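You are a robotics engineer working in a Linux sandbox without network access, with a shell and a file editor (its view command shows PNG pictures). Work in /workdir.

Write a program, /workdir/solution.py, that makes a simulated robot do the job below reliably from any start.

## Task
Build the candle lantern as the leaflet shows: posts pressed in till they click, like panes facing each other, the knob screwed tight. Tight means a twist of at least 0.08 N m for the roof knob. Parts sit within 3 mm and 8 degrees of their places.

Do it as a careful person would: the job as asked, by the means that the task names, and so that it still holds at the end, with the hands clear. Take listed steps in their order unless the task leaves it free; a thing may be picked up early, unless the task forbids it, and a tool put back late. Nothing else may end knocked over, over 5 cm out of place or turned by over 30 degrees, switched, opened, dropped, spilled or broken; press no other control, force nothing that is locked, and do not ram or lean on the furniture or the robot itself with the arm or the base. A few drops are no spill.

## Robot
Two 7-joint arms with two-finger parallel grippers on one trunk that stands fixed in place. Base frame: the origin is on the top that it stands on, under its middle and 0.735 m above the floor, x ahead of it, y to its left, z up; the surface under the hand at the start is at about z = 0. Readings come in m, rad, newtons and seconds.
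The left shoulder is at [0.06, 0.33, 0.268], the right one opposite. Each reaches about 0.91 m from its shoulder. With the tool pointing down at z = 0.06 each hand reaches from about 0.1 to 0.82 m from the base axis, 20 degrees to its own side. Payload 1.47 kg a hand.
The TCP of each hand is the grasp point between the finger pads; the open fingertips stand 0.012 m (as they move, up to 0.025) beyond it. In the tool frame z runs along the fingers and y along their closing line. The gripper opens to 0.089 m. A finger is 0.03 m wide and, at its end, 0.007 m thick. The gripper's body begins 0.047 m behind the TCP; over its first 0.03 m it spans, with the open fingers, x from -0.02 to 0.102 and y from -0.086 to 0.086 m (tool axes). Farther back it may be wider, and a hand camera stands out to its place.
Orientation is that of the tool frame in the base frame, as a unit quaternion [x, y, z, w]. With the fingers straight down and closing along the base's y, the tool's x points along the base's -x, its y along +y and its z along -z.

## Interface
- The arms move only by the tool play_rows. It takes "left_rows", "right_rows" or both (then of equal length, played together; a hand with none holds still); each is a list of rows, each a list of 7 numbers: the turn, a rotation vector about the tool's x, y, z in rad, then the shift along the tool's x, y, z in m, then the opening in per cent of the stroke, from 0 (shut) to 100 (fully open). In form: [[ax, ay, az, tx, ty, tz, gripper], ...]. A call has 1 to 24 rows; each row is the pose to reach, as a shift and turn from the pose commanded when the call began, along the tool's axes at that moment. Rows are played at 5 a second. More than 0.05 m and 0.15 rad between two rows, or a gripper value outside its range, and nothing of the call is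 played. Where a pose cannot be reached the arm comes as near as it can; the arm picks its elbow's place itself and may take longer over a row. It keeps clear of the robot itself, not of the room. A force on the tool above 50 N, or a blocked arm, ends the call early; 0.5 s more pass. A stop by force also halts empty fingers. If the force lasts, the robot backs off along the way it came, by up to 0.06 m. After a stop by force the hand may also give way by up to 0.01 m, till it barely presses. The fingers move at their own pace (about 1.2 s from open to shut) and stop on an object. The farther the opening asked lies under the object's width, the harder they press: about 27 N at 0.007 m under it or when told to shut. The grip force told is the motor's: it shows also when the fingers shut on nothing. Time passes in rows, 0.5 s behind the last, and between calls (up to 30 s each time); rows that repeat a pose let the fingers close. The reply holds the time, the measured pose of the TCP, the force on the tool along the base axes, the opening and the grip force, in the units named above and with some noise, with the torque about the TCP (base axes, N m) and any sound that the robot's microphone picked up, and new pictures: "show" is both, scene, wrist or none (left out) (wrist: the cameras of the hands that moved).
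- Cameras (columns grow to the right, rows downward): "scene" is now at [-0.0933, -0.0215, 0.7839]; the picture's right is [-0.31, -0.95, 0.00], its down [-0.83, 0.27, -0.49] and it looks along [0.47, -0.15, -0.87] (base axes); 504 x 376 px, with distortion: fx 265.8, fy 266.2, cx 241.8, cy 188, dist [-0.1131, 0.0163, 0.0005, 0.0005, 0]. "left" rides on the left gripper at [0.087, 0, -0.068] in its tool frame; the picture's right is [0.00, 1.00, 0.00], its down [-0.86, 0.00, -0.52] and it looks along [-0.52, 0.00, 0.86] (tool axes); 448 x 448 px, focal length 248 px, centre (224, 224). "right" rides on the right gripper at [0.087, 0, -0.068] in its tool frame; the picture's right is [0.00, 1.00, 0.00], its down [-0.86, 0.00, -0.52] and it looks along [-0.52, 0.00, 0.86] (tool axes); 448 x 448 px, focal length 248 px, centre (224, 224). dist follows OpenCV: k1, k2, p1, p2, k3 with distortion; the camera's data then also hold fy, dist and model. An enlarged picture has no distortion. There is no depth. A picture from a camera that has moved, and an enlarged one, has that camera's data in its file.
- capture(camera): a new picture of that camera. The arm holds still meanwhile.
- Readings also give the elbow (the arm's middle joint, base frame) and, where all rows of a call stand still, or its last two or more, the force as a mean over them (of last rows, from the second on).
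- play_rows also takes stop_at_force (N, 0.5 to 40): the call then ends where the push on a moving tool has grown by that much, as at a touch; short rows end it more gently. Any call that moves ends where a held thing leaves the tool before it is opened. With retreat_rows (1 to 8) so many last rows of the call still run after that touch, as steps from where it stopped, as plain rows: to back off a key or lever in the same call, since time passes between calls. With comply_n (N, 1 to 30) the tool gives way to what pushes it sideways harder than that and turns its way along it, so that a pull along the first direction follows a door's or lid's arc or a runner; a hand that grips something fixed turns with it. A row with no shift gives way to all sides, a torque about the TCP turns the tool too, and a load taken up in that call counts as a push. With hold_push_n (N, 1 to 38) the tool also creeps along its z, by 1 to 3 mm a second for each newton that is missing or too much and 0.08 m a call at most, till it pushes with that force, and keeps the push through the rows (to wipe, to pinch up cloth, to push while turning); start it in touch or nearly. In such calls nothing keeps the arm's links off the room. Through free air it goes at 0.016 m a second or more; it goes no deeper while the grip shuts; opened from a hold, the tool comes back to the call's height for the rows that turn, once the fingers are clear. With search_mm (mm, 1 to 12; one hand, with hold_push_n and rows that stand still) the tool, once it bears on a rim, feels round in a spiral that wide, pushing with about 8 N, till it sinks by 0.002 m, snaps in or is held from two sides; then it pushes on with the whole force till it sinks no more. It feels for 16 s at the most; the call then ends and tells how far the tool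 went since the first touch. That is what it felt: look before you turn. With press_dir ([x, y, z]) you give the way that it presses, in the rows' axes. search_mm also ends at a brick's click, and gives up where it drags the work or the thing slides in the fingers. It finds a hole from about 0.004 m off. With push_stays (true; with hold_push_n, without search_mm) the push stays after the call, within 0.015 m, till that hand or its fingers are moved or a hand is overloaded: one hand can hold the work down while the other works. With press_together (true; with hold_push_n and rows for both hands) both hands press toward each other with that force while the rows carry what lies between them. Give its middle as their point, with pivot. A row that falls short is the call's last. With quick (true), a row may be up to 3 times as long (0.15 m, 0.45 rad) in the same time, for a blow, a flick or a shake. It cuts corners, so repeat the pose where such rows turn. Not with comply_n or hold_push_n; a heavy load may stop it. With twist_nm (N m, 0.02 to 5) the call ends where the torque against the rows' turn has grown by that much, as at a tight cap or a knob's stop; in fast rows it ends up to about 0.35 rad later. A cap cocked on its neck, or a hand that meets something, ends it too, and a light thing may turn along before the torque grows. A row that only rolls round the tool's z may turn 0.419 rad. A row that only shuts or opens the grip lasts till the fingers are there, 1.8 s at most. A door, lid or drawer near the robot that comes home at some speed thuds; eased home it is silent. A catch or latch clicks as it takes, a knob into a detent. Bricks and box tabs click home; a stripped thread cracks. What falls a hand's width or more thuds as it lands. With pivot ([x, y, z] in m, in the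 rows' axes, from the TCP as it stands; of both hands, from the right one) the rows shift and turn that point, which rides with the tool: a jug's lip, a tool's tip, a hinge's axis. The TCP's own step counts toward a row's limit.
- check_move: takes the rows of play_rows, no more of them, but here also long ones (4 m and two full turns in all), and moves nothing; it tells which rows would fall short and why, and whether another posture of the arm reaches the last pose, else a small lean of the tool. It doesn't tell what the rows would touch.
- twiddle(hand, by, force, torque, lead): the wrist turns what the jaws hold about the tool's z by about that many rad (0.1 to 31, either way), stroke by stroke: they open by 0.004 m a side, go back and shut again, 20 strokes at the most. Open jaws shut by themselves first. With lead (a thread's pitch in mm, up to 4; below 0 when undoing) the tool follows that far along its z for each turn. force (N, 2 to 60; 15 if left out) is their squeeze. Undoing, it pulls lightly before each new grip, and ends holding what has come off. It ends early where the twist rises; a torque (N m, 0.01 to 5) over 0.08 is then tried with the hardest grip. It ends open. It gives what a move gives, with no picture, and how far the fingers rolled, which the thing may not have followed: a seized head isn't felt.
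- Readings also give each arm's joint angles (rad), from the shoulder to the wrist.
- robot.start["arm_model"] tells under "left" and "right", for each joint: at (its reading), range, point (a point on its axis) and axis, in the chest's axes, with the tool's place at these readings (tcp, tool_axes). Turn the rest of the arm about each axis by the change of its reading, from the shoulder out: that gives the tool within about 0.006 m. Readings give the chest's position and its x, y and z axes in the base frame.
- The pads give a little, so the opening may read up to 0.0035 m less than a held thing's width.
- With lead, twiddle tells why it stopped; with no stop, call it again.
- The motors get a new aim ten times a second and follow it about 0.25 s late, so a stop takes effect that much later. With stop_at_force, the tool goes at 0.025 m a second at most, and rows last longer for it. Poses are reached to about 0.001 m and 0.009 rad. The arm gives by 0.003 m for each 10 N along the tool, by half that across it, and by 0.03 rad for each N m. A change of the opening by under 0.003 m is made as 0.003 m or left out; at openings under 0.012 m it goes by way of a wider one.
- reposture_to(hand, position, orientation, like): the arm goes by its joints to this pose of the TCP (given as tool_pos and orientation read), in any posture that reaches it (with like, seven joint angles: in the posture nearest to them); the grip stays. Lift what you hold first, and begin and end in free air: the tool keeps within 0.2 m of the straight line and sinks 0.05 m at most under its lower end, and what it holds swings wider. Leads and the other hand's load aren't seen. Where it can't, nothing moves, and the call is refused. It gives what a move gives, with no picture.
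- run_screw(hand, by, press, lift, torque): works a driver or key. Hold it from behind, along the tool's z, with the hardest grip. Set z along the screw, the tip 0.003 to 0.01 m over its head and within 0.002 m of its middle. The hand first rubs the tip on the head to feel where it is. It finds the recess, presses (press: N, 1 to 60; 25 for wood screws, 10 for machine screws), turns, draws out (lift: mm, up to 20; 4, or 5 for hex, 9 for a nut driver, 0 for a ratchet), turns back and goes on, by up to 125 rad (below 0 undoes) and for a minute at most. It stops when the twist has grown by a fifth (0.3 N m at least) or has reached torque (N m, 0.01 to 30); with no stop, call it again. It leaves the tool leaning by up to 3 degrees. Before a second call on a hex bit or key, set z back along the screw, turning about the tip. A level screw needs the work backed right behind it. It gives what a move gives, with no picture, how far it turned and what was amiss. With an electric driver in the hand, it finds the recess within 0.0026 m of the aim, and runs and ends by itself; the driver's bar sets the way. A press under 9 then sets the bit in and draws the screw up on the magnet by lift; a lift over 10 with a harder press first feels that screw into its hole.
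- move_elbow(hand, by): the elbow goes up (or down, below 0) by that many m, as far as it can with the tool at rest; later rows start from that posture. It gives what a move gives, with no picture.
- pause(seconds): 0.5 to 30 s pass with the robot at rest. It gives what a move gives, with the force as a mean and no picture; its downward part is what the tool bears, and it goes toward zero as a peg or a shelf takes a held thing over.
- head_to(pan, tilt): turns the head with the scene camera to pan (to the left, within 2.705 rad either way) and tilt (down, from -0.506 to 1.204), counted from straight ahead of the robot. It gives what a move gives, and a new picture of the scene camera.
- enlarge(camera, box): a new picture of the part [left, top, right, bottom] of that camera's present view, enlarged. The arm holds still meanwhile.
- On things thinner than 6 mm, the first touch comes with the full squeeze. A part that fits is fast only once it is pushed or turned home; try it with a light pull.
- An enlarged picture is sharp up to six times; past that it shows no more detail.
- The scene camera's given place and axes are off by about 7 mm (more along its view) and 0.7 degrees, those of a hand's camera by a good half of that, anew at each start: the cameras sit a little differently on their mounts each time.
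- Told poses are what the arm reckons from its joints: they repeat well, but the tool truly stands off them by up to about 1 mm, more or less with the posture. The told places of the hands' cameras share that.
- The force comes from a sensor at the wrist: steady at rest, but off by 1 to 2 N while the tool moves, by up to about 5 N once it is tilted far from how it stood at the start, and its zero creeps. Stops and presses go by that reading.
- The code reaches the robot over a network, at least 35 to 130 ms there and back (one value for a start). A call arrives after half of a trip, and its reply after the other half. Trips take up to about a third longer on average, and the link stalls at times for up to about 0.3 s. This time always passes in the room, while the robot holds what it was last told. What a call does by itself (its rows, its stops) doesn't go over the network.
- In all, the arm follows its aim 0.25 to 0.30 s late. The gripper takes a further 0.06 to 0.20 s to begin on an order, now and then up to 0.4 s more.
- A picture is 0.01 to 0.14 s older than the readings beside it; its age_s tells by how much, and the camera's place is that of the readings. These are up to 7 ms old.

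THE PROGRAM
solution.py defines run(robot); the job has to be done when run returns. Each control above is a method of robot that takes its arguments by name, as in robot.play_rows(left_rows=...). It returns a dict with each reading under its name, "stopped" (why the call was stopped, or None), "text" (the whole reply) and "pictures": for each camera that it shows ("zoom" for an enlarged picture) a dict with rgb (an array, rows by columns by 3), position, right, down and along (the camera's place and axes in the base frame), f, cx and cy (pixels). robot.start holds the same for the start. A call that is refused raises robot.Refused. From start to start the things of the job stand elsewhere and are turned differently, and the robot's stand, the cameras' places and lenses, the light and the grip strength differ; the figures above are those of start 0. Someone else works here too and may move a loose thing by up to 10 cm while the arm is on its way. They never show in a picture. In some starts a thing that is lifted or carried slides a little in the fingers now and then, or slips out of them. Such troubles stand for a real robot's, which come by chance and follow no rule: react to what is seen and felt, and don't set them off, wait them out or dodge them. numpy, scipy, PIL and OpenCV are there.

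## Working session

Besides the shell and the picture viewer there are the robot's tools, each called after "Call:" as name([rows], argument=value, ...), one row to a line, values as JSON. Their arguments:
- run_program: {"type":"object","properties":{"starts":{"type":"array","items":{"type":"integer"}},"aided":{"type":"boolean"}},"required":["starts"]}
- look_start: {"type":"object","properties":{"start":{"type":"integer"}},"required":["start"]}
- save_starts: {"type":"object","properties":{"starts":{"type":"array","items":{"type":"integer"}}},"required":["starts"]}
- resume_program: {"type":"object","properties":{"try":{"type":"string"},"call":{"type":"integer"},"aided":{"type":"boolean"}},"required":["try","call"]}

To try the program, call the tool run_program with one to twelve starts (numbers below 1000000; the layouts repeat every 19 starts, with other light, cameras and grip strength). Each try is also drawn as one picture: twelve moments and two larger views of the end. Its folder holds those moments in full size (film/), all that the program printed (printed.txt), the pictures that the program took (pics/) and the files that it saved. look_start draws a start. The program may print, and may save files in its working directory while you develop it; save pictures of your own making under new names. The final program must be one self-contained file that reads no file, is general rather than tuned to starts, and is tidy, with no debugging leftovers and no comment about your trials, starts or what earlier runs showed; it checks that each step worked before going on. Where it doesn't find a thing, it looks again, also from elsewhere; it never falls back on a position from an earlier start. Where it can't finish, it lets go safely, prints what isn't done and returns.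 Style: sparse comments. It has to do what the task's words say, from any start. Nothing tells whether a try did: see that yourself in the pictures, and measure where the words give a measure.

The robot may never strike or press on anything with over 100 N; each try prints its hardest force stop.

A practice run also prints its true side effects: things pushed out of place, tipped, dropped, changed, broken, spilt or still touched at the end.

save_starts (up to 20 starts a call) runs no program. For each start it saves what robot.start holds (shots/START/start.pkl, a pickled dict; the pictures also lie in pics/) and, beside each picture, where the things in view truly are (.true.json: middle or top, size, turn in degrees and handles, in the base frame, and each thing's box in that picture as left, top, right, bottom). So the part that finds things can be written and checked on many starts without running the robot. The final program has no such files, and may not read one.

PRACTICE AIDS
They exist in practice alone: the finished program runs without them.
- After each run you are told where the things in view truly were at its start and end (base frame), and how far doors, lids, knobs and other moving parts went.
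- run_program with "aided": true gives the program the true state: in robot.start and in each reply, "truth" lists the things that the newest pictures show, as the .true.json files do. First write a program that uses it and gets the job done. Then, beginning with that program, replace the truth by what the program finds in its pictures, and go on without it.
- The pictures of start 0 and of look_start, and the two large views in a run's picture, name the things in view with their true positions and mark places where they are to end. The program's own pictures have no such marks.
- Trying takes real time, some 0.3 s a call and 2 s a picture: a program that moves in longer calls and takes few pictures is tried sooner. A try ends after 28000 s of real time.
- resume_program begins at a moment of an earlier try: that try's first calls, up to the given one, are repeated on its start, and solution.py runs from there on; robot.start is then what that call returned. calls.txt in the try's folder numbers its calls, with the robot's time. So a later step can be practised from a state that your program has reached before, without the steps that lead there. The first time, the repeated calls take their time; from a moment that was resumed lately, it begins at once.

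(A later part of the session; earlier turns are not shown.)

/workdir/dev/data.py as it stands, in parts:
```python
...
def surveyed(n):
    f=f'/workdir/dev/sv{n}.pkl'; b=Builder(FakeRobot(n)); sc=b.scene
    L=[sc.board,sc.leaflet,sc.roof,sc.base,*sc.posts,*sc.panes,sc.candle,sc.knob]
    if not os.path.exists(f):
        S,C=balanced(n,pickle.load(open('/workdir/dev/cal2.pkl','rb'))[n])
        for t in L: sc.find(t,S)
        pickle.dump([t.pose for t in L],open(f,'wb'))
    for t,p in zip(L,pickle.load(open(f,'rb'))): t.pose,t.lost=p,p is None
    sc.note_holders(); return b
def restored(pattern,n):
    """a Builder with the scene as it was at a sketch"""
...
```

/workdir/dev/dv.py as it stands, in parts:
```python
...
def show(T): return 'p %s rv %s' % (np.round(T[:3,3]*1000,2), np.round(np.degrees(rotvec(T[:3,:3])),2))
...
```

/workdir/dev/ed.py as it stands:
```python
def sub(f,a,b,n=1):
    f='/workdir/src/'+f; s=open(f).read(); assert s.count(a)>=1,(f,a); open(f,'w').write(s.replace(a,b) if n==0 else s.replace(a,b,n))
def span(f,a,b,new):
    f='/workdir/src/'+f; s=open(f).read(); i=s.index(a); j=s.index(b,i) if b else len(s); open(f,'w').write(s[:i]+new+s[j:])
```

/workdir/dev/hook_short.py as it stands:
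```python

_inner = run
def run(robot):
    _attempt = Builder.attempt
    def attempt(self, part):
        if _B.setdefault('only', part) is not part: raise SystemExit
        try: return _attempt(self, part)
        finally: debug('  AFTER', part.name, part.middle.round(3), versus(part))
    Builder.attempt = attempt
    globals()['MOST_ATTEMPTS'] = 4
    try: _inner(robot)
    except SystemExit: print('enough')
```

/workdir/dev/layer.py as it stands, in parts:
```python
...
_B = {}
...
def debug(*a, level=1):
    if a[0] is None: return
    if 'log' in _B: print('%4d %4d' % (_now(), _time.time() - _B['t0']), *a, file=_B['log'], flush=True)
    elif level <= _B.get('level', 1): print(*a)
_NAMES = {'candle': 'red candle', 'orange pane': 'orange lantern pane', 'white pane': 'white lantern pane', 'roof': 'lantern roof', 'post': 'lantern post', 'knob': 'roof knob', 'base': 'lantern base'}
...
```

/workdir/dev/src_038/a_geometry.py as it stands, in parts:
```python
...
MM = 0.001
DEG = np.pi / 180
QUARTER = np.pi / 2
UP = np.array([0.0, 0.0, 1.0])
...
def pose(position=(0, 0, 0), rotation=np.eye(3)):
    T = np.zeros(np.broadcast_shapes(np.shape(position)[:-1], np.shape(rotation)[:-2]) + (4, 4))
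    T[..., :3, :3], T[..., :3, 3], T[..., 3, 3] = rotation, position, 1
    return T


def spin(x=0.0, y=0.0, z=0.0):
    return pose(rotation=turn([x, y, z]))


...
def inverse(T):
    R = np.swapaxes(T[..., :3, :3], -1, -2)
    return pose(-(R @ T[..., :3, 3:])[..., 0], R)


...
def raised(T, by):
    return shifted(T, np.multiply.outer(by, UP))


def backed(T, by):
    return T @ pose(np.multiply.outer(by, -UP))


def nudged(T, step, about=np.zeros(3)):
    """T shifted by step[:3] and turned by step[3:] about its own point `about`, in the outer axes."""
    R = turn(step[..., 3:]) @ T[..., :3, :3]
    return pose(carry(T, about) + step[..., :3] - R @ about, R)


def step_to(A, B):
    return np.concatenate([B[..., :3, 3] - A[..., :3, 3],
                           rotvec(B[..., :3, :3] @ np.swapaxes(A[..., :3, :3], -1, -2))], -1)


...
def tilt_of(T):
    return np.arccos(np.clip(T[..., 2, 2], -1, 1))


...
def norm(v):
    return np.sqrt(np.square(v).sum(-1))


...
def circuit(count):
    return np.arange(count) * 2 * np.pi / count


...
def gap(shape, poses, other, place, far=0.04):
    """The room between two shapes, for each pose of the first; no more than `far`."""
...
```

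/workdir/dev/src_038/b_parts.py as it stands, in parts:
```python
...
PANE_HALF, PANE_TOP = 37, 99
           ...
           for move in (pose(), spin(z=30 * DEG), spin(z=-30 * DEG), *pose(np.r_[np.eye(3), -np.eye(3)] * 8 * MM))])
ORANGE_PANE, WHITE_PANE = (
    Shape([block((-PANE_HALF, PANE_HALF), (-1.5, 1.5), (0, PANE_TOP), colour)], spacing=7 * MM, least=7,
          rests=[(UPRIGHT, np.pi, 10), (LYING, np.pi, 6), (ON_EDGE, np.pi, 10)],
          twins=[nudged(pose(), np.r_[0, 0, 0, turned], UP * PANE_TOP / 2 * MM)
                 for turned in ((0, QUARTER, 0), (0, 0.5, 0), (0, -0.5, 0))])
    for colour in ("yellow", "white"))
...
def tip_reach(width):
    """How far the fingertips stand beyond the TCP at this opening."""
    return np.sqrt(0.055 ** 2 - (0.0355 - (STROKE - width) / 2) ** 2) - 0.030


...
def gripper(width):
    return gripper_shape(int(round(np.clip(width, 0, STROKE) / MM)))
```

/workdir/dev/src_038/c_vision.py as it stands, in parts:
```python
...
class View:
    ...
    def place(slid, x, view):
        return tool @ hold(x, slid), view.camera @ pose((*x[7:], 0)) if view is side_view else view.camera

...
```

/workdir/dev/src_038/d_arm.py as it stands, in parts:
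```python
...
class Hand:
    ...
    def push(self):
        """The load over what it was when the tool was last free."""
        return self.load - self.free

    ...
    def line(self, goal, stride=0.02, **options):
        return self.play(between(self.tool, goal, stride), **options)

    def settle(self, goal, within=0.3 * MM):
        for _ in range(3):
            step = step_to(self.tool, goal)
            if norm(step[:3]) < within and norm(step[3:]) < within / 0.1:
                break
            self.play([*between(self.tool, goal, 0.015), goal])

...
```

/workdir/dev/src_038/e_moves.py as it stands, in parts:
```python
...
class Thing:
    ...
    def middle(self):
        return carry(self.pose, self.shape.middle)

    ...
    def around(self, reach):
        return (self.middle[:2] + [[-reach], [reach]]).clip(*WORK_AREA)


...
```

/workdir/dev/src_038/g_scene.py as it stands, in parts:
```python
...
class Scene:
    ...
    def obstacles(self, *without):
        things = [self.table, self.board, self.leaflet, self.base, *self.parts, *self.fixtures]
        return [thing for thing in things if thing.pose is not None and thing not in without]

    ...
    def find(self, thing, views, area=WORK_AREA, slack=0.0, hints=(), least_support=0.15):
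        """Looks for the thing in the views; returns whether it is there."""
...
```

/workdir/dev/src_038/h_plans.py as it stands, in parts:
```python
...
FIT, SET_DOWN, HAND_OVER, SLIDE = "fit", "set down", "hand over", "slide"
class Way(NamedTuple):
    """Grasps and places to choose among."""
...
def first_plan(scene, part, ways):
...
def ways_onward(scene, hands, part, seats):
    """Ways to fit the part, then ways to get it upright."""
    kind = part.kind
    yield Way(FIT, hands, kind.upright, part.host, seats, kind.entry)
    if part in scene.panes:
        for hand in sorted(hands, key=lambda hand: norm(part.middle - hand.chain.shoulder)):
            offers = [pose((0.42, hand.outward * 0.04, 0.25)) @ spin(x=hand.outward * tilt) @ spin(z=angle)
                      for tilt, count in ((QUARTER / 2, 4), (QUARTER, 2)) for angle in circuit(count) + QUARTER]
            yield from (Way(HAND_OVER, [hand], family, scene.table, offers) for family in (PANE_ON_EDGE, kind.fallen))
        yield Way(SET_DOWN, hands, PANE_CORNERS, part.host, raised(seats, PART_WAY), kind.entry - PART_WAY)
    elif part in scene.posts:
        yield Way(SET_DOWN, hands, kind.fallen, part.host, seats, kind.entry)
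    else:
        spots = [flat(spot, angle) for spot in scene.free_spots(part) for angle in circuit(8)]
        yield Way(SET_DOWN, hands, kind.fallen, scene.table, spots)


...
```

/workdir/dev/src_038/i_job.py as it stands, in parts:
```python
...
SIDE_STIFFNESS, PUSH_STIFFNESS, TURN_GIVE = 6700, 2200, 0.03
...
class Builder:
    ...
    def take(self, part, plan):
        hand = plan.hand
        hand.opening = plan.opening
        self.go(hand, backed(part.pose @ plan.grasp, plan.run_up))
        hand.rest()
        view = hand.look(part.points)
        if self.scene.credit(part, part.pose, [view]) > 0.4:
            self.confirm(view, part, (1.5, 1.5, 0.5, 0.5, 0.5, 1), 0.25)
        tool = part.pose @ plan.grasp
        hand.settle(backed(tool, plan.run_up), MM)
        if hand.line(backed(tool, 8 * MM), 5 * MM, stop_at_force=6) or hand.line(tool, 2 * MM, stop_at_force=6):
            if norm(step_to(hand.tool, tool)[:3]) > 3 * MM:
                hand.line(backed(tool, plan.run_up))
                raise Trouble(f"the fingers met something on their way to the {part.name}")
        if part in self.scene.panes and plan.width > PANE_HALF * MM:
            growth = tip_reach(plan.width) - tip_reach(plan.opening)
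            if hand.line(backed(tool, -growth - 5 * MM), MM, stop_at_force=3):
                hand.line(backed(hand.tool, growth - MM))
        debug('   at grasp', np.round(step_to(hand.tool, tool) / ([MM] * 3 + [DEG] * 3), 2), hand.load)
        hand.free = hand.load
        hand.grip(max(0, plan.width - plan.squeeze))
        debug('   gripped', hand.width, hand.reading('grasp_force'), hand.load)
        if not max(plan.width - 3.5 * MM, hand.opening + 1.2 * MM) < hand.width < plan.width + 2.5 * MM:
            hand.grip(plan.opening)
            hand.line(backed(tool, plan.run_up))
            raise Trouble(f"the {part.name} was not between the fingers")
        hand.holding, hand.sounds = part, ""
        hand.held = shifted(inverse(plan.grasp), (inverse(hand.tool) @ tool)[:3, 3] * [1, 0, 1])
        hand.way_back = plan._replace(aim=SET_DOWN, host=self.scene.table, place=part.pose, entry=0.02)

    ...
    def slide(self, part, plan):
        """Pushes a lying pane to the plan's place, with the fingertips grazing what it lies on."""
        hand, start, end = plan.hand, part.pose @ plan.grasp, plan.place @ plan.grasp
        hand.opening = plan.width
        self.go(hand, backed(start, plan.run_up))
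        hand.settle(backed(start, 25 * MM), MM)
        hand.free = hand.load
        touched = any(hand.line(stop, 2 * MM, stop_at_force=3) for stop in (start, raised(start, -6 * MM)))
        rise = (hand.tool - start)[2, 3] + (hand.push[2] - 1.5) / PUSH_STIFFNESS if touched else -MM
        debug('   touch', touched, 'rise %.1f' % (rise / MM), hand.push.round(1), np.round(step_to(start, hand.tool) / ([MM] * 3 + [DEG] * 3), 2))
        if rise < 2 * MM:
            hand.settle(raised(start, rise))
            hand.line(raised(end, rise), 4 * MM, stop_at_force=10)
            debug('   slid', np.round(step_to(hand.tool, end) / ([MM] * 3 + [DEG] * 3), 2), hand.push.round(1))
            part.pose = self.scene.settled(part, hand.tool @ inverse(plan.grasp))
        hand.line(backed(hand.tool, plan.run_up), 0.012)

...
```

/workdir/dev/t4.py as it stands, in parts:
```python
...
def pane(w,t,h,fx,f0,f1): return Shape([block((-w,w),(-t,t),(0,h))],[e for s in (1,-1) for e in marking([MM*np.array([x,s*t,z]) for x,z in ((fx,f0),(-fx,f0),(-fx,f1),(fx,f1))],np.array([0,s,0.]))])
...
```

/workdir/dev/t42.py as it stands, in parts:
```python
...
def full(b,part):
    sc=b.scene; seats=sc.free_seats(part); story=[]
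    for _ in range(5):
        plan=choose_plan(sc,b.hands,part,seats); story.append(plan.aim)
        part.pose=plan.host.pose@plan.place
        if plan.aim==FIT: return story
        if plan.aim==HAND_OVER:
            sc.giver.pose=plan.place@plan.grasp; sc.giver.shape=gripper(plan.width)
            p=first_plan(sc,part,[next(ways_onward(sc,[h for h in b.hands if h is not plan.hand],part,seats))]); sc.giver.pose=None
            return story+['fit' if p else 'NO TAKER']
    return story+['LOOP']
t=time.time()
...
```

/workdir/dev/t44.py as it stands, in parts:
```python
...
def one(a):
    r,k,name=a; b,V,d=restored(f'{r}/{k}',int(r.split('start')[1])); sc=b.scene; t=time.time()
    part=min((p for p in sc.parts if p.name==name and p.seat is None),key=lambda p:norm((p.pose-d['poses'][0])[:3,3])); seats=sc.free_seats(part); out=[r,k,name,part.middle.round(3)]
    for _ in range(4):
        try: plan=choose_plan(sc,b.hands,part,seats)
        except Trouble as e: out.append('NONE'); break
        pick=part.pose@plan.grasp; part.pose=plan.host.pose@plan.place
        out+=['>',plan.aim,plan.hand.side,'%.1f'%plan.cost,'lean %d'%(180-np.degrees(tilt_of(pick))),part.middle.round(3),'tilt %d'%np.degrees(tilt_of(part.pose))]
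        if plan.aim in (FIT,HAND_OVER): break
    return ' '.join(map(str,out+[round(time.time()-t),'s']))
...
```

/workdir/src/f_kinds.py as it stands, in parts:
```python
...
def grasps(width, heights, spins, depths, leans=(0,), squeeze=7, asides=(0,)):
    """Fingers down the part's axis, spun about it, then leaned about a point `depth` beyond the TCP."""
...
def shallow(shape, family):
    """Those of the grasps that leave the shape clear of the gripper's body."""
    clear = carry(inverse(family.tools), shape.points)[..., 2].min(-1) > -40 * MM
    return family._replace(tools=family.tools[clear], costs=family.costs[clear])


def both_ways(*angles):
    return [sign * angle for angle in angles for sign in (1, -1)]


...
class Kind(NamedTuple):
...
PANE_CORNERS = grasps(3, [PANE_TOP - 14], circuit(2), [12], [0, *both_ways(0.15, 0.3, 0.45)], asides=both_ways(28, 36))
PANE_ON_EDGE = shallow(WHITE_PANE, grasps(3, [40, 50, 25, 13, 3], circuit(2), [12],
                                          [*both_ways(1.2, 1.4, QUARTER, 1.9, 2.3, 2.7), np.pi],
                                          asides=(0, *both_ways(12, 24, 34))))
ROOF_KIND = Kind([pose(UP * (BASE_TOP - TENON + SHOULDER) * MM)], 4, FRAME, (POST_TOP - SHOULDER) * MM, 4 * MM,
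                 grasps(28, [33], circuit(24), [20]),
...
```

View /workdir/v/a.png

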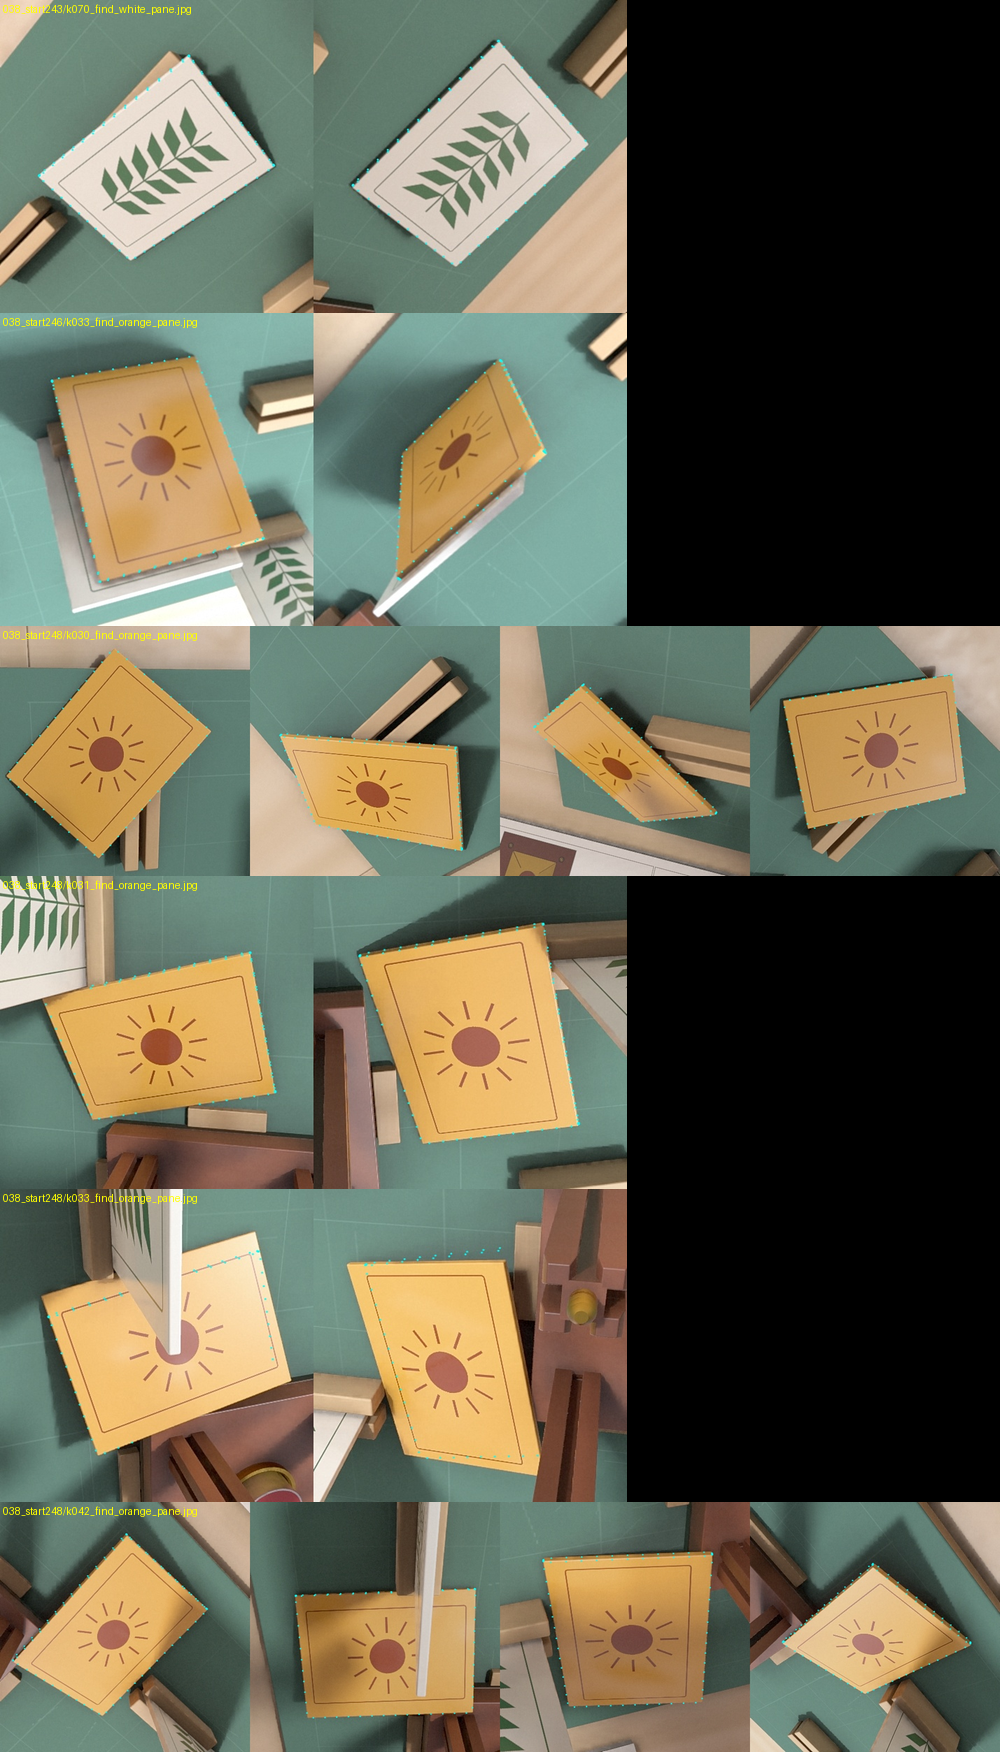

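```bash
cd /workdir/dev && cat > /tmp/e.py <<'EOF'
import sys; sys.path.insert(0,'/workdir/dev')
from ed import *
sub('f_kinds.py','''ROOF_KIND = Kind(''','''PANE_ASLANT = shallow(WHITE_PANE, grasps(2 * PANE_HALF, [45, 30, 60, 18, 75], both_ways(QUARTER),
                                         tip_reach(2 * PANE_HALF * MM) / MM - np.array([12, 7, 3, 0]),
                                         both_ways(0.8, 1.2, 1.94, 2.34), squeeze=5))
ROOF_KIND = Kind(''')
span('h_plans.py','''        for hand in sorted(hands, key=lambda hand: norm(part.middle''','''        yield Way(SET_DOWN, hands, PANE_CORNERS''','''        givers = sorted(hands, key=lambda hand: norm(part.middle - hand.chain.shoulder))
        for families, hand in itertools.product(([PANE_ON_EDGE, kind.fallen], [PANE_ASLANT]), givers):
            offers = [pose((0.42, hand.outward * 0.04, 0.25)) @ spin(x=hand.outward * tilt) @ spin(z=angle)
                      for tilt, count in ((QUARTER / 2, 4), (QUARTER, 2)) for angle in circuit(count) + QUARTER]
            yield from (Way(HAND_OVER, [hand], family, scene.table, offers) for family in families)
''')
EOF
python3 /tmp/e.py; export OMP_NUM_THREADS=1
python3 - <<'EOF'
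import re
s=open('t44.py').read()
s=s.replace("""        if plan.aim in (FIT,HAND_OVER): break""","""        if plan.aim==HAND_OVER:
            sc.giver.pose=plan.place@plan.grasp; sc.giver.shape=gripper(plan.width)
            p=first_plan(sc,part,[next(ways_onward(sc,[h for h in b.hands if h is not plan.hand],part,seats))]); sc.giver.pose=None
            out+=['w %d'%(plan.width/MM),'slant %d'%np.degrees(np.arccos(abs(plan.grasp[1,2]))),'taker' if p else 'NO TAKER']
        if plan.aim in (FIT,HAND_OVER): break""")
open('t44.py','w').write(s)
EOF
O="orange pane"; W="white pane"; timeout 550 python3 t44.py "038_start246,k033,$O" "038_start248,k028,$O" "038_start248,k030,$O" "038_start248,k031,$O" "038_start248,k035,$O" "038_start243,k026,$O" "038_start243,k062,$W" "038_start243,k070,$W" "033_start233,k041,$O" 2>&1 | cut -c1-330; cat data.py | head -60
```

```text
038_start246 k033 orange pane [0.633 0.056 0.055] NONE 3 s
038_start248 k028 orange pane [0.788 0.041 0.023] > slide left 13.4 lean 35 [0.775 0.047 0.011] tilt 89 > slide left 12.7 lean 34 [0.76  0.052 0.011] tilt 89 > slide left 12.7 lean 34 [0.746 0.056 0.011] tilt 89 > slide right 14.3 lean 34 [0.739 0.042 0.011] tilt 89 75 s
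038_start248 k030 orange pane [0.781 0.061 0.023] NONE 13 s
038_start248 k031 orange pane [0.566 0.002 0.02 ] > slide right 7.1 lean 18 [ 0.551 -0.001  0.011] tilt 90 > slide left 13.9 lean 2 [0.55  0.029 0.011] tilt 90 > hand over left 7.1 lean 0 [0.42  0.005 0.285] tilt 45 w 74 slant 0 taker 117 s
038_start248 k035 orange pane [0.552 0.042 0.021] > slide left 6.8 lean 16 [0.557 0.028 0.011] tilt 90 > hand over left 8.0 lean 0 [0.42  0.005 0.285] tilt 45 w 74 slant 0 taker 7 s
038_start243 k026 orange pane [0.754 0.015 0.023] > slide right 7.5 lean 39 [0.724 0.021 0.011] tilt 90 > hand over left 8.1 lean 0 [0.42  0.005 0.285] tilt 45 w 74 slant 0 taker 23 s
038_start243 k062 white pane [ 0.657 -0.056  0.021] > slide left 11.2 lean 23 [ 0.642 -0.057  0.011] tilt 90 > hand over right 6.5 lean 0 [ 0.42  -0.005  0.285] tilt 45 w 74 slant 0 taker 4 s
038_start243 k070 white pane [ 0.638 -0.065  0.024] > hand over right 7.8 lean 68 [ 0.42  -0.005  0.285] tilt 45 w 3 slant 90 taker 1 s
033_start233 k041 orange pane [0.785 0.16  0.029] NONE 11 s
from dv import *
RUNS={13:'011_start13',**{n:'012_start%d'%n for n in (0,7,8,11,15,18,1,17)}}
def truth(n):
    out={}
    for cam in ('scene','left','right'):
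        for t in __import__('json').load(open(f'/workdir/shots/{n%19}/pics/000_{cam}.true.json'))['things']: out[(t['name'],tuple(np.round(t['centre'],2)))]=t
    return list(out.values())
def views(n,kind,M):
    return [load(f'{RUNS[n]}/{h}_{kind}{k}',M[h],h) for h in M for k in range(3 if kind=='s' else 5)]
def calibrate0(V,B,M):
    for sg,r in (([.004]*3+[.01]+[.005]*3+[.008]*3,4),([.001]*3+[.003]+[.001]*3+[.002]*3,3)):
        x,s=fit_edges(V,BASE,lambda x,v:(nudged(B,np.r_[x[:3],0,0,x[3]]),v.camera@pose(x[4:7],turn(x[7:]))),sg,rounds=r)
        B=nudged(B,np.r_[x[:3],0,0,x[3]]); M[:]=M@pose(x[4:7],turn(x[7:]))
    return B,s
if __name__=='__main__':
    cal={}
    for n in RUNS:
        M={h:np.eye(4) for h in ('left','right')}
        for h in M:
            t=time.time(); B,s=calibrate0(views(n,'c',{h:M[h]}),flat([0.46+0.05*(n==0)+0.003,-0.034,0.009]),M[h]); print(n,h,show(B),show(M[h]),round(s,2),round(time.time()-t,1))
        cal[n]=M
    pickle.dump(cal,open('cal.pkl','wb'))
    save([v.rgb for v in views(13,'s',M)+views(17,'s',M)],cols=4)
SHEET=[(x,y+dy,z+dz) for x in (-210,210) for y,z in ((-96.5,5),(51,264)) for dy,dz in ((0,0),(1.8,-0.9))]
def world(n):
    out=[]
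    for t in truth(n):
        nm=t['name']; c=np.array(t['centre']); yaw=np.radians(t['yaw'])
        sh={'red candle':CANDLE,'orange lantern pane':ORANGE_PANE,'white lantern pane':WHITE_PANE,'lantern roof':ROOF,'lantern post':POST,'roof knob':KNOB,'lantern base':BASE}.get(nm)
        if sh is None: continue
        out.append((nm,sh,flat(c-[0,0,t['size'][2]/2],yaw),t['tilt']))
    return out
def balanced(n,M):
    S,C=[],[]
    for h in M:
        s=views(n,'s',{h:M[h]}); c=views(n,'c',{h:M[h]}); cast=colour_cast(s)
        for v in s+c: v.cast=cast
        S+=s; C+=c
    return S,C
def classes(v,others=()):
    cols=dict(green=(0,90,0),yellow=(255,220,0),red=(255,0,0),brown=(255,0,255),white=(120,200,255))
    im=sum(v.colours[k][...,None]*np.array(c) for k,c in cols.items())
    return (np.clip(im,0,255)*(0.35+0.65*v.uncovered(others))[...,None]).astype(np.uint8)

class FakeRobot:
    class Refused(Exception): pass
    def __init__(s,n): s.start=pickle.load(open(f'/workdir/shots/{n%19}/start.pkl','rb'))
def surveyed(n):
    f=f'/workdir/dev/sv{n}.pkl'; b=Builder(FakeRobot(n)); sc=b.scene
    L=[sc.board,sc.leaflet,sc.roof,sc.base,*sc.posts,*sc.panes,sc.candle,sc.knob]
    if not os.path.exists(f):
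        S,C=balanced(n,pickle.load(open('/workdir/dev/cal2.pkl','rb'))[n])
        for t in L: sc.find(t,S)
        pickle.dump([t.pose for t in L],open(f,'wb'))
    for t,p in zip(L,pickle.load(open(f,'rb'))): t.pose,t.lost=p,p is None
    sc.note_holders(); return b
def restored(pattern,n):
    """a Builder with the scene as it was at a sketch"""
    V,d=kload(pattern); b=Builder(FakeRobot(n)); sc=b.scene
    first=kload(pattern.split('/')[0]+'/k001')[1]
```

```bash
cd /workdir; awk '$2>1905 && $2<1925' runs/038_start243/calls.txt; ls runs/038_start243/k07*jpg; cat dev/layer.py | head -70
```

```text
979 1906.9 s play_rows
980 1912.9 s play_rows
981 1914.1 s play_rows
982 1915.1 s play_rows
983 1915.2 s enlarge
984 1916.2 s play_rows
985 1918.4 s play_rows
986 1919.7 s play_rows
987 1920.7 s play_rows
runs/038_start243/k070_find_white_pane.jpg
runs/038_start243/k071_confirm_white_pane.jpg
runs/038_start243/k072_find_white_pane.jpg
runs/038_start243/k073_confirm_white_pane.jpg
runs/038_start243/k074_find_white_pane.jpg
runs/038_start243/k075_confirm_white_pane.jpg
runs/038_start243/k076_find_white_pane.jpg
runs/038_start243/k077_confirm_white_pane.jpg


# ---- DEV LAYER
import pickle as _pickle, time as _time
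np.set_printoptions(precision=3, suppress=True, linewidth=200)
_B = {}
def watch(builder): _B['b'] = builder; _B['n'] = 0; _B['log'] = open('log.txt', 'w'); _B['t0'] = _time.time(); _B['hook'](builder) if 'hook' in _B else None
def _now(): return max(float(h.reply['time']) for h in _B['b'].hands) if 'b' in _B else 0
def show(T): return 'p %s rv %s' % (np.round(T[:3, 3] * 1000, 1), np.round(np.degrees(rotvec(T[:3, :3])), 1))
def debug(*a, level=1):
    if a[0] is None: return
    if 'log' in _B: print('%4d %4d' % (_now(), _time.time() - _B['t0']), *a, file=_B['log'], flush=True)
    elif level <= _B.get('level', 1): print(*a)
_NAMES = {'candle': 'red candle', 'orange pane': 'orange lantern pane', 'white pane': 'white lantern pane', 'roof': 'lantern roof', 'post': 'lantern post', 'knob': 'roof knob', 'base': 'lantern base'}
def versus(thing):
    if 'b' not in _B: return ''
    r = max((h.reply for h in _B['b'].hands), key=lambda r: r['time']); T = r.get('truth') or []
    T = T['things'] if isinstance(T, dict) else T
    c = [t for t in T if t['name'] == _NAMES.get(thing.name)]
    if not c: return ''
    t = min(c, key=lambda t: norm(np.array(t['centre']) - thing.middle))
    return 'TRUE off %s tilt %s' % (np.round((thing.middle - t['centre']) * 1000, 1), t['tilt'])
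def sketch(tag, views, items, others):
    if 'b' not in _B or len(views) > 4: return
    ims = []
    for v in views:
        im = (255 * (v.rgb / 255.) ** 0.7).astype(np.uint8).copy()
        for (shape, T), col in zip(items, ((0, 255, 255), (255, 0, 255))):
            if T is None: continue
            for u in v.project(carry(T, shape.at[visible_edges(v, shape, T, v.camera, list(others) + [i for i in items if i[0] is not shape and i[1] is not None])])):
                cv2.circle(im, tuple(np.round(u * 8).astype(int)), 6, col, -1, cv2.LINE_AA, 3)
        ims.append(im)
    _B['n'] += 1; name = 'k%03d_%s' % (_B['n'], tag.replace(' ', '_'))
    cv2.imwrite(name + '.jpg', np.hstack(ims)[..., ::-1])
    sc = _B['b'].scene
    _pickle.dump(dict(views=[dict(rgb=v.rgb, told=v.told, mount=v.mount.copy(), cast=v.cast.copy(), f=v.f, centre=v.centre, tool=v.covers[0][1], covers=len(v.covers), width=[h.width for h in _B['b'].hands if h.mount is v.mount][0]) for v in views],
                      poses=[T for _, T in items], scene=[(t.pose, t.lost, getattr(t, 'seat', None)) for t in [sc.board, sc.leaflet, sc.base, *sc.parts]],
                      hands=[{k: x for k, x in h.reply.items() if k != 'pictures'} for h in _B['b'].hands]), open(name + '.pkl', 'wb'))
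    debug('      sketch', name)
```

```bash
cd /workdir; cp dev/src_038/f_kinds.py dev/src_038/h_plans.py src/; cd dev; cat > t53.py <<'EOF'
from data import *
import dv; dv._B['level']=0
for k in ('k071','k073','k075','k077'):
    b,V,d=restored('038_start243/'+k,243); sc=b.scene; part=[p for p in sc.panes if p.seat is None][0]
    P=d['poses'][0]; h=b.hands[1]; tool=V[0].covers[0][1]
    print(k,'pane',show(P),'normal',P[:3,1].round(2),'tool in pane',show(inverse(P)@tool))
    back=np.linspace(0.05,0,6); G=P@pose((0.046,0,0.003),(inverse(P)@tool)[:3,:3]); T=backed(G,back)
    for t in sc.obstacles():
        r=gap(gripper(0.011),T,t.shape,t.pose)
        if r.min()<0.02: print('   ',t.name,t.middle.round(3),(r/MM).round(1))
    print('   width',d['hands'][1]['right_width'], 'force',d['hands'][1]['right_contact_force'])
EOF
OMP_NUM_THREADS=1 python3 t53.py; cd ..; python3 dev/strip.py v/a.png 500 runs/038_start243/k071*.jpg runs/038_start243/k073*.jpg
```

```text
k071 pane p [687.94 -71.36  23.69] rv [ 48.91 -82.57 -59.44] normal [0.04 0.35 0.93] tool in pane p [92.31  0.26  4.41] rv [ 126.8    -0.15 -127.32]
    table [ 0.5   0.   -0.15] [28.3 24.7 21.1 17.5 13.9 10.3]
    board [ 0.459 -0.021  0.005] [26.4 22.8 19.2 14.6 10.1  1.4]
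    white pane [ 0.638 -0.065  0.024] [33.7 23.7 13.7  4.8  4.8  4.8]
    holder [ 0.62  -0.09   0.018] [31.2 24.6 17.3 13.6 13.8 13.7]
    holder [ 0.734 -0.09   0.018] [33.1 24.8 21.  12.5  8.1  7. ]
   width 0.0229 force [0.2, 0.2, 0.3]
k073 pane p [686.43 -70.11  23.54] rv [ 49.18 -82.1  -59.13] normal [0.04 0.35 0.93] tool in pane p [91.42 -0.48  2.56] rv [ -0.35 -90.3    0.41]
    table [ 0.5   0.   -0.15] [27.7 24.2 20.6 17.  13.5  9.9]
    board [ 0.459 -0.021  0.005] [26.1 22.5 19.  13.4  9.4  1.1]
    white pane [ 0.638 -0.065  0.024] [33.1 23.1 13.1  4.9  4.9  4.8]
    holder [ 0.62  -0.09   0.018] [30.1 24.4 16.2 12.5 12.7 12.7]
    holder [ 0.734 -0.09   0.018] [32.6 24.4 20.1 11.3  8.8  7.5]
   width 0.0229 force [0.1, 0.2, 0.1]
k075 pane p [687.44 -71.11  23.59] rv [ 48.96 -82.41 -59.53] normal [0.05 0.35 0.93] tool in pane p [91.12  0.34  2.98] rv [ 126.85   -0.17 -127.68]
    table [ 0.5   0.   -0.15] [27.5 23.9 20.4 16.9 13.3  9.8]
    board [ 0.459 -0.021  0.005] [26.  22.5 18.9 14.4  9.6  1.1]
    white pane [ 0.638 -0.065  0.024] [33.7 23.7 13.7  4.6  4.6  4.6]
    holder [ 0.62  -0.09   0.018] [31.1 24.4 17.2 13.3 13.3 13.3]
    holder [ 0.734 -0.09   0.018] [33.  24.7 20.8 12.2  8.1  7.3]
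   width 0.0224 force [0.3, 0.4, 0.3]
k077 pane p [686.57 -70.05  23.51] rv [ 49.2  -82.16 -59.25] normal [0.04 0.35 0.93] tool in pane p [92.55  0.95  2.56] rv [  0.1 -90.1   0.3]
    table [ 0.5   0.   -0.15] [28.  24.4 20.9 17.3 13.7 10.1]
    board [ 0.459 -0.021  0.005] [26.2 22.6 19.  13.5  9.5  1.1]
    white pane [ 0.638 -0.065  0.024] [32.6 22.6 12.6  4.9  4.9  4.9]
    holder [ 0.62  -0.09   0.018] [30.  24.3 16.2 12.6 12.8 12.8]
    holder [ 0.734 -0.09   0.018] [32.5 24.3 20.  11.2  8.8  7.5]
   width 0.0229 force [-0.3, 0.3, 0.4]
```

View /workdir/v/a.png

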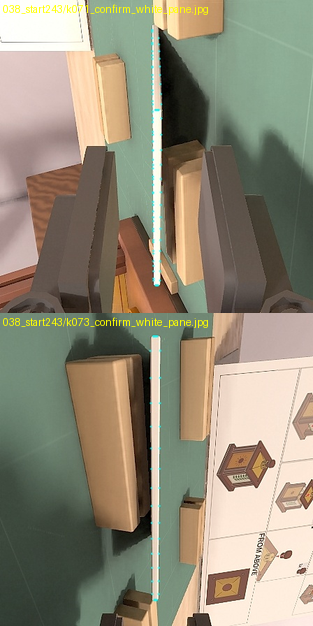

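```bash
cd /workdir/dev && cat > t54.py <<'EOF'
from data import *
import dv,sys,re; dv._B['level']=0
from multiprocessing import Pool
def one(f):
    r,k=f.split('/')[-2:]; name=k[10:-4].replace('_',' '); k=k[:4]
    try: b,V,d=restored(f'{r}/{k}',int(r.split('start')[1]))
    except Exception as e: return None
    sc=b.scene; P=d['poses'][0]
    if P is None or V[0].f<300: return None
    part=min((p for p in sc.parts if p.name==name and p.seat is None),key=lambda p:norm((p.pose-P)[:3,3]))
    T=max(d['hands'],key=lambda h:h['time']).get('truth') or []; T=T['things'] if isinstance(T,dict) else T
    c=np.array([t['centre'] for t in T if t['name']==dv._NAMES[name]])
    if not len(c): return None
    part.pose=P; e0=norm(c-part.middle).min()
    upright=tilt_of(P)<6*DEG
    if upright and hash(f)%6: return None
    t=time.time(); ok=sc.find(part,V,part.around(0.025),0.025,[P],least_support=0.3)
    return r,k,upright,round(e0/MM,1),round(norm(c-part.middle).min()/MM,1),time.time()-t
F=sorted(f for p in ('02[89]','03[0138]') for f in glob.glob(f'/workdir/runs/{p}_start*/k*_find_*pane.pkl'))
with Pool(2) as p: R=[r for r in p.map(one,F,4) if r]
print(len(F),len(R),'bad before',sum(r[3]>2.5 for r in R),'after',sum(r[4]>2.5 for r in R),'time %.1f'%np.mean([r[5] for r in R]),'upright worst',max(r[4] for r in R if r[2]))
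print([(r[0][:3]+r[0][9:],r[1],float(r[3]),float(r[4])) for r in R if max(r[3:5])>2.5])
EOF
cat > /tmp/e.py <<'EOF'
import sys; sys.path.insert(0,'/workdir/dev')
from ed import *
sub('b_parts.py','''          twins=[nudged(pose(), np.r_[0, 0, 0, turned], UP * PANE_TOP / 2 * MM)
                 for turned in ((0, QUARTER, 0), (0, 0.5, 0), (0, -0.5, 0))])''','''          twins=[nudged(pose(), np.array(step), UP * PANE_TOP / 2 * MM) for step in PANE_MISTAKES])''')
sub('b_parts.py','''ORANGE_PANE, WHITE_PANE = (''','''PANE_MISTAKES = [(0, 0, 0, 0, QUARTER, 0), *np.kron([[1], [-1]], np.diag([8 * MM, 8 * MM, 8 * MM, 0.25, 0.5, 0.25]))]
ORANGE_PANE, WHITE_PANE = (''')
sub('i_job.py','''            if norm(step_to(hand.tool, tool)[:3]) > 3 * MM:''','''            if norm(step_to(hand.tool, tool)[:3]) > (7 if plan.width < 5 * MM else 3) * MM:''')
span('i_job.py','''        rise = (hand.tool - start)''','''            debug('   slid''','''        rise = (hand.tool - start)[2, 3] + (hand.push[2] - 1.5) / PUSH_STIFFNESS
        debug('   touch', touched, 'rise %.1f' % (rise / MM), hand.push.round(1), np.round(step_to(start, hand.tool) / ([MM] * 3 + [DEG] * 3), 2))
        if rise < 2 * MM:
            end = raised(end, rise if touched else -MM)
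            hand.settle(raised(start, max(rise, min(-MM, (end - start)[2, 3]))))
            hand.line(end, 4 * MM, stop_at_force=10)
''')
EOF
export OMP_NUM_THREADS=1 PYTHONHASHSEED=0; timeout 280 python3 t54.py; python3 /tmp/e.py; timeout 290 python3 t54.py
```

```text
533 308 bad before 65 after 50 time 1.0 upright worst 1.5
[('028200', 'k034', 5.2, 0.8), ('028200', 'k043', 31.7, 0.6), ('028200', 'k071', 82.0, 110.5), ('028200', 'k073', 75.8, 111.6), ('028206', 'k026', 43.1, 1.8), ('028206', 'k027', 42.3, 0.7), ('028206', 'k028', 14.6, 0.9), ('028206', 'k030', 42.3, 41.6), ('028206', 'k033', 18.5, 27.5), ('028206', 'k034', 41.5, 41.5), ('028206', 'k035', 41.7, 41.7), ('028206', 'k036', 32.2, 29.5), ('028206', 'k038', 21.8, 18.6), ('028206', 'k040', 24.0, 22.0), ('028206', 'k044', 24.7, 1.3), ('028206', 'k045', 50.5, 50.0), ('028206', 'k049', 50.4, 41.8), ('028206', 'k050', 31.4, 17.0), ('028206', 'k051', 17.3, 14.9), ('028206', 'k057', 40.4, 1.0), ('028206', 'k060', 38.3, 22.0), ('028206', 'k061', 40.1, 1.7), ('028206', 'k062', 30.1, 1.7), ('028206', 'k066', 41.0, 39.6), ('028206', 'k067', 40.3, 40.1), ('028206', 'k069', 36.1, 35.9), ('028207', 'k029', 27.3, 0.9), ('028207', 'k031', 7.4, 1.0), ('028207', 'k033', 4.7, 0.4), ('028208', 'k040', 28.6, 0.5), ('028208', 'k048', 28.0, 1.1), ('028208', 'k050', 17.0, 1.0), ('029201', 'k025', 30.9, 30.2), ('029201', 'k030', 29.4, 25.0), ('029201', 'k031', 0.6, 30.8), ('029201', 'k033', 56.8, 62.3), ('031221', 'k033', 36.2, 35.2), ('031221', 'k050', 60.9, 50.0), ('033225', 'k047', 3.0, 3.0), ('033233', 'k040', 9.2, 9.0), ('033233', 'k041', 7.3, 15.5), ('033233', 'k042', 23.4, 23.0), ('033233', 'k043', 26.2, 23.4), ('033233', 'k044', 29.2, 38.4), ('033233', 'k045', 8.4, 20.5), ('033233', 'k046', 7.6, 22.9), ('033233', 'k047', 8.7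, 8.9), ('033233', 'k048', 18.5, 21.4), ('033233', 'k049', 16.1, 9.0), ('033233', 'k050', 26.9, 31.4), ('033233', 'k051', 25.5, 28.1), ('033233', 'k052', 28.3, 25.5), ('033233', 'k053', 24.9, 24.9), ('033233', 'k054', 25.3, 24.5), ('033235', 'k032', 57.1, 1.6), ('033235', 'k035', 66.1, 19.2), ('033235', 'k047', 57.4, 30.4), ('038241', 'k023', 8.1, 8.9), ('038243', 'k030', 42.6, 50.3), ('038243', 'k040', 68.3, 68.3), ('038243', 'k042', 36.3, 36.3), ('038243', 'k043', 35.0, 35.0), ('038243', 'k065', 7.7, 6.0), ('038247', 'k042', 39.7, 67.7), ('038248', 'k032', 11.8, 11.4), ('038248', 'k033', 11.8, 11.8)]
533 308 bad before 65 after 50 time 1.6 upright worst 1.5
[('028200', 'k034', 5.2, 0.8), ('028200', 'k043', 31.7, 0.6), ('028200', 'k071', 82.0, 101.7), ('028200', 'k073', 75.8, 101.0), ('028206', 'k026', 43.1, 0.6), ('028206', 'k027', 42.3, 0.7), ('028206', 'k028', 14.6, 1.2), ('028206', 'k030', 42.3, 38.7), ('028206', 'k033', 18.5, 26.1), ('028206', 'k034', 41.5, 39.0), ('028206', 'k035', 41.7, 41.7), ('028206', 'k036', 32.2, 29.5), ('028206', 'k038', 21.8, 20.5), ('028206', 'k040', 24.0, 24.4), ('028206', 'k044', 24.7, 2.7), ('028206', 'k045', 50.5, 50.0), ('028206', 'k049', 50.4, 41.8), ('028206', 'k050', 31.4, 17.0), ('028206', 'k051', 17.3, 18.4), ('028206', 'k057', 40.4, 1.0), ('028206', 'k060', 38.3, 23.0), ('028206', 'k061', 40.1, 0.8), ('028206', 'k062', 30.1, 0.8), ('028206', 'k066', 41.0, 36.8), ('028206', 'k067', 40.3, 40.1), ('028206', 'k069', 36.1, 35.9), ('028207', 'k029', 27.3, 0.9), ('028207', 'k031', 7.4, 1.0), ('028207', 'k033', 4.7, 0.4), ('028208', 'k040', 28.6, 0.5), ('028208', 'k048', 28.0, 1.1), ('028208', 'k050', 17.0, 1.0), ('029201', 'k025', 30.9, 28.8), ('029201', 'k030', 29.4, 25.0), ('029201', 'k031', 0.6, 30.3), ('029201', 'k033', 56.8, 62.3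), ('031221', 'k033', 36.2, 35.2), ('031221', 'k050', 60.9, 52.4), ('033225', 'k047', 3.0, 3.1), ('033233', 'k040', 9.2, 8.0), ('033233', 'k041', 7.3, 15.3), ('033233', 'k042', 23.4, 23.0), ('033233', 'k043', 26.2, 23.6), ('033233', 'k044', 29.2, 38.2), ('033233', 'k045', 8.4, 20.5), ('033233', 'k046', 7.6, 22.9), ('033233', 'k047', 8.7, 8.9), ('033233', 'k048', 18.5, 20.7), ('033233', 'k049', 16.1, 8.9), ('033233', 'k050', 26.9, 31.4), ('033233', 'k051', 25.5, 28.1), ('033233', 'k052', 28.3, 26.1), ('033233', 'k053', 24.9, 25.9), ('033233', 'k054', 25.3, 30.9), ('033235', 'k032', 57.1, 1.2), ('033235', 'k035', 66.1, 19.2), ('033235', 'k047', 57.4, 30.4), ('038240', 'k023', 2.2, 3.6), ('038241', 'k023', 8.1, 8.9), ('038243', 'k030', 42.6, 60.8), ('038243', 'k040', 68.3, 62.2), ('038243', 'k042', 36.3, 36.3), ('038243', 'k043', 35.0, 31.5), ('038243', 'k065', 7.7, 0.6), ('038247', 'k042', 39.7, 67.7), ('038248', 'k032', 11.8, 0.6), ('038248', 'k033', 11.8, 11.8)]
```

Call:
save_starts(starts=[243,248])

```text
shots/243: start.pkl, pics/000_scene.true.json, pics/000_right.true.json, pics/000_left.true.json
shots/248: start.pkl, pics/000_scene.true.json, pics/000_right.true.json, pics/000_left.true.json
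```

```bash
cd /workdir/dev; sed -n '/def slide/,/def lift_clear/p' ../src/i_job.py; awk '$2>1668 && $2<1678' ../runs/038_start243/calls.txt; awk '$2>825 && $2<835' ../runs/038_start248/calls.txt; sed -i "s/\['MOST_ATTEMPTS'\] = 4/['MOST_ATTEMPTS'] = 7/" hook_short.py; OMP_NUM_THREADS=1 python3 res.py 038_start243 k062; cd ..; dev/mk.sh dev/hook_resume.py dev/hook_short.py
```

```text
    def slide(self, part, plan):
        """Pushes a lying pane to the plan's place, with the fingertips grazing what it lies on."""
        hand, start, end = plan.hand, part.pose @ plan.grasp, plan.place @ plan.grasp
        hand.opening = plan.width
        self.go(hand, backed(start, plan.run_up))
        hand.settle(backed(start, 25 * MM), MM)
        hand.free = hand.load
        touched = any(hand.line(stop, 2 * MM, stop_at_force=3) for stop in (start, raised(start, -6 * MM)))
        rise = (hand.tool - start)[2, 3] + (hand.push[2] - 1.5) / PUSH_STIFFNESS
        debug('   touch', touched, 'rise %.1f' % (rise / MM), hand.push.round(1), np.round(step_to(start, hand.tool) / ([MM] * 3 + [DEG] * 3), 2))
        if rise < 2 * MM:
            end = raised(end, rise if touched else -MM)
            hand.settle(raised(start, max(rise, min(-MM, (end - start)[2, 3]))))
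            hand.line(end, 4 * MM, stop_at_force=10)
            debug('   slid', np.round(step_to(hand.tool, end) / ([MM] * 3 + [DEG] * 3), 2), hand.push.round(1))
            part.pose = self.scene.settled(part, hand.tool @ inverse(plan.grasp))
        hand.line(backed(hand.tool, plan.run_up), 0.012)

    def lift_clear(self, hand):
861 1672.8 s play_rows
862 1674.5 s play_rows
863 1675.5 s play_rows
864 1675.5 s enlarge
397 825.7 s play_rows
398 825.8 s enlarge
399 830.9 s play_rows
400 832.0 s play_rows
401 832.1 s enlarge
{'left': array([-0.0001, -0.0001,  0.0005]), 'right': array([0.0001, 0.0001, 0.0007])}
```

```bash
cd /workdir/dev && cat > /tmp/e.py <<'EOF'
import sys; sys.path.insert(0,'/workdir/dev')
from ed import *
span('i_job.py','''            end = raised(end, rise if''','''            debug('   slid''','''            first, last = (rise, rise) if touched else (max(rise, (end - start)[2, 3] - MM), -MM)
            hand.settle(raised(start, first))
            hand.line(raised(end, last), 4 * MM, stop_at_force=10)
''')
EOF
python3 /tmp/e.py; cd ..; dev/mk.sh dev/hook_resume.py dev/hook_short.py
```

```text
(no output)
```

Call:
resume_program(try="038_start243", call=864, aided=true)

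```text
start 243: the program ran to its end; ended at 2050 s after 156 calls; force stops 0; side effects: none; picture: runs/040_start243/film.png
truly, at the start (base frame, m): red candle middle [0.539, 0.121, 0.018], turned -87.0 degrees; orange lantern pane middle [0.62, -0.092, 0.059], turned 0.0 degrees; orange lantern pane middle [0.735, 0.038, 0.059], turned 0.0 degrees; white lantern pane middle [0.735, -0.092, 0.059], turned 0.0 degrees; white lantern pane middle [0.62, 0.038, 0.059], turned 0.0 degrees; lantern roof middle [0.2, -0.08, 0.035], turned 0.0 degrees; lantern post middle [0.16, 0.055, 0.071], turned 0.0 degrees; lantern post middle [0.22, 0.055, 0.071], turned 0.0 degrees; lantern post middle [0.28, 0.055, 0.071], turned 0.0 degrees; lantern post middle [0.34, 0.055, 0.071], turned 0.0 degrees; roof knob middle [0.325, -0.13, 0.025], turned 0.0 degrees; lantern base middle [0.46, -0.03, 0.022], turned 0.0 degrees; green work board middle [0.46, -0.02, 0.014], turned 0.0 degrees
truly, at the end (base frame, m): red candle middle [0.459, -0.031, 0.038], turned -106.0 degrees; orange lantern pane middle [0.46, -0.073, 0.079], turned 0.0 degrees; orange lantern pane middle [0.459, 0.012, 0.079], turned -180.0 degrees; white lantern pane middle [0.642, -0.065, 0.023], turned 83.0 degrees; white lantern pane middle [0.417, -0.031, 0.079], turned 90.0 degrees; lantern roof middle [0.2, -0.08, 0.035], turned 0.0 degrees; lantern post middle [0.417, 0.011, 0.077], turned 1.0 degrees; lantern post middle [0.418, -0.073, 0.077], turned 1.0 degrees; lantern post middle [0.501, 0.012, 0.077], turned 1.0 degrees; lantern post middle [0.502, -0.072, 0.077], turned 1.0 degrees; roof knob middle [0.325, -0.13, 0.025], turned 0.0 degrees
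Trying again: the fingers met something on their way to the white pane.
Trying again: the fingers met something on their way to the white pane.
Trying again: the fingers met something on their way to the white pane.
Trying again: the fingers met something on their way to the white pane.
Trying again: the fingers met something on their way to the white pane.
Stopped: the white pane could not be fitted.
Not done: white pane, roof, knob.
```

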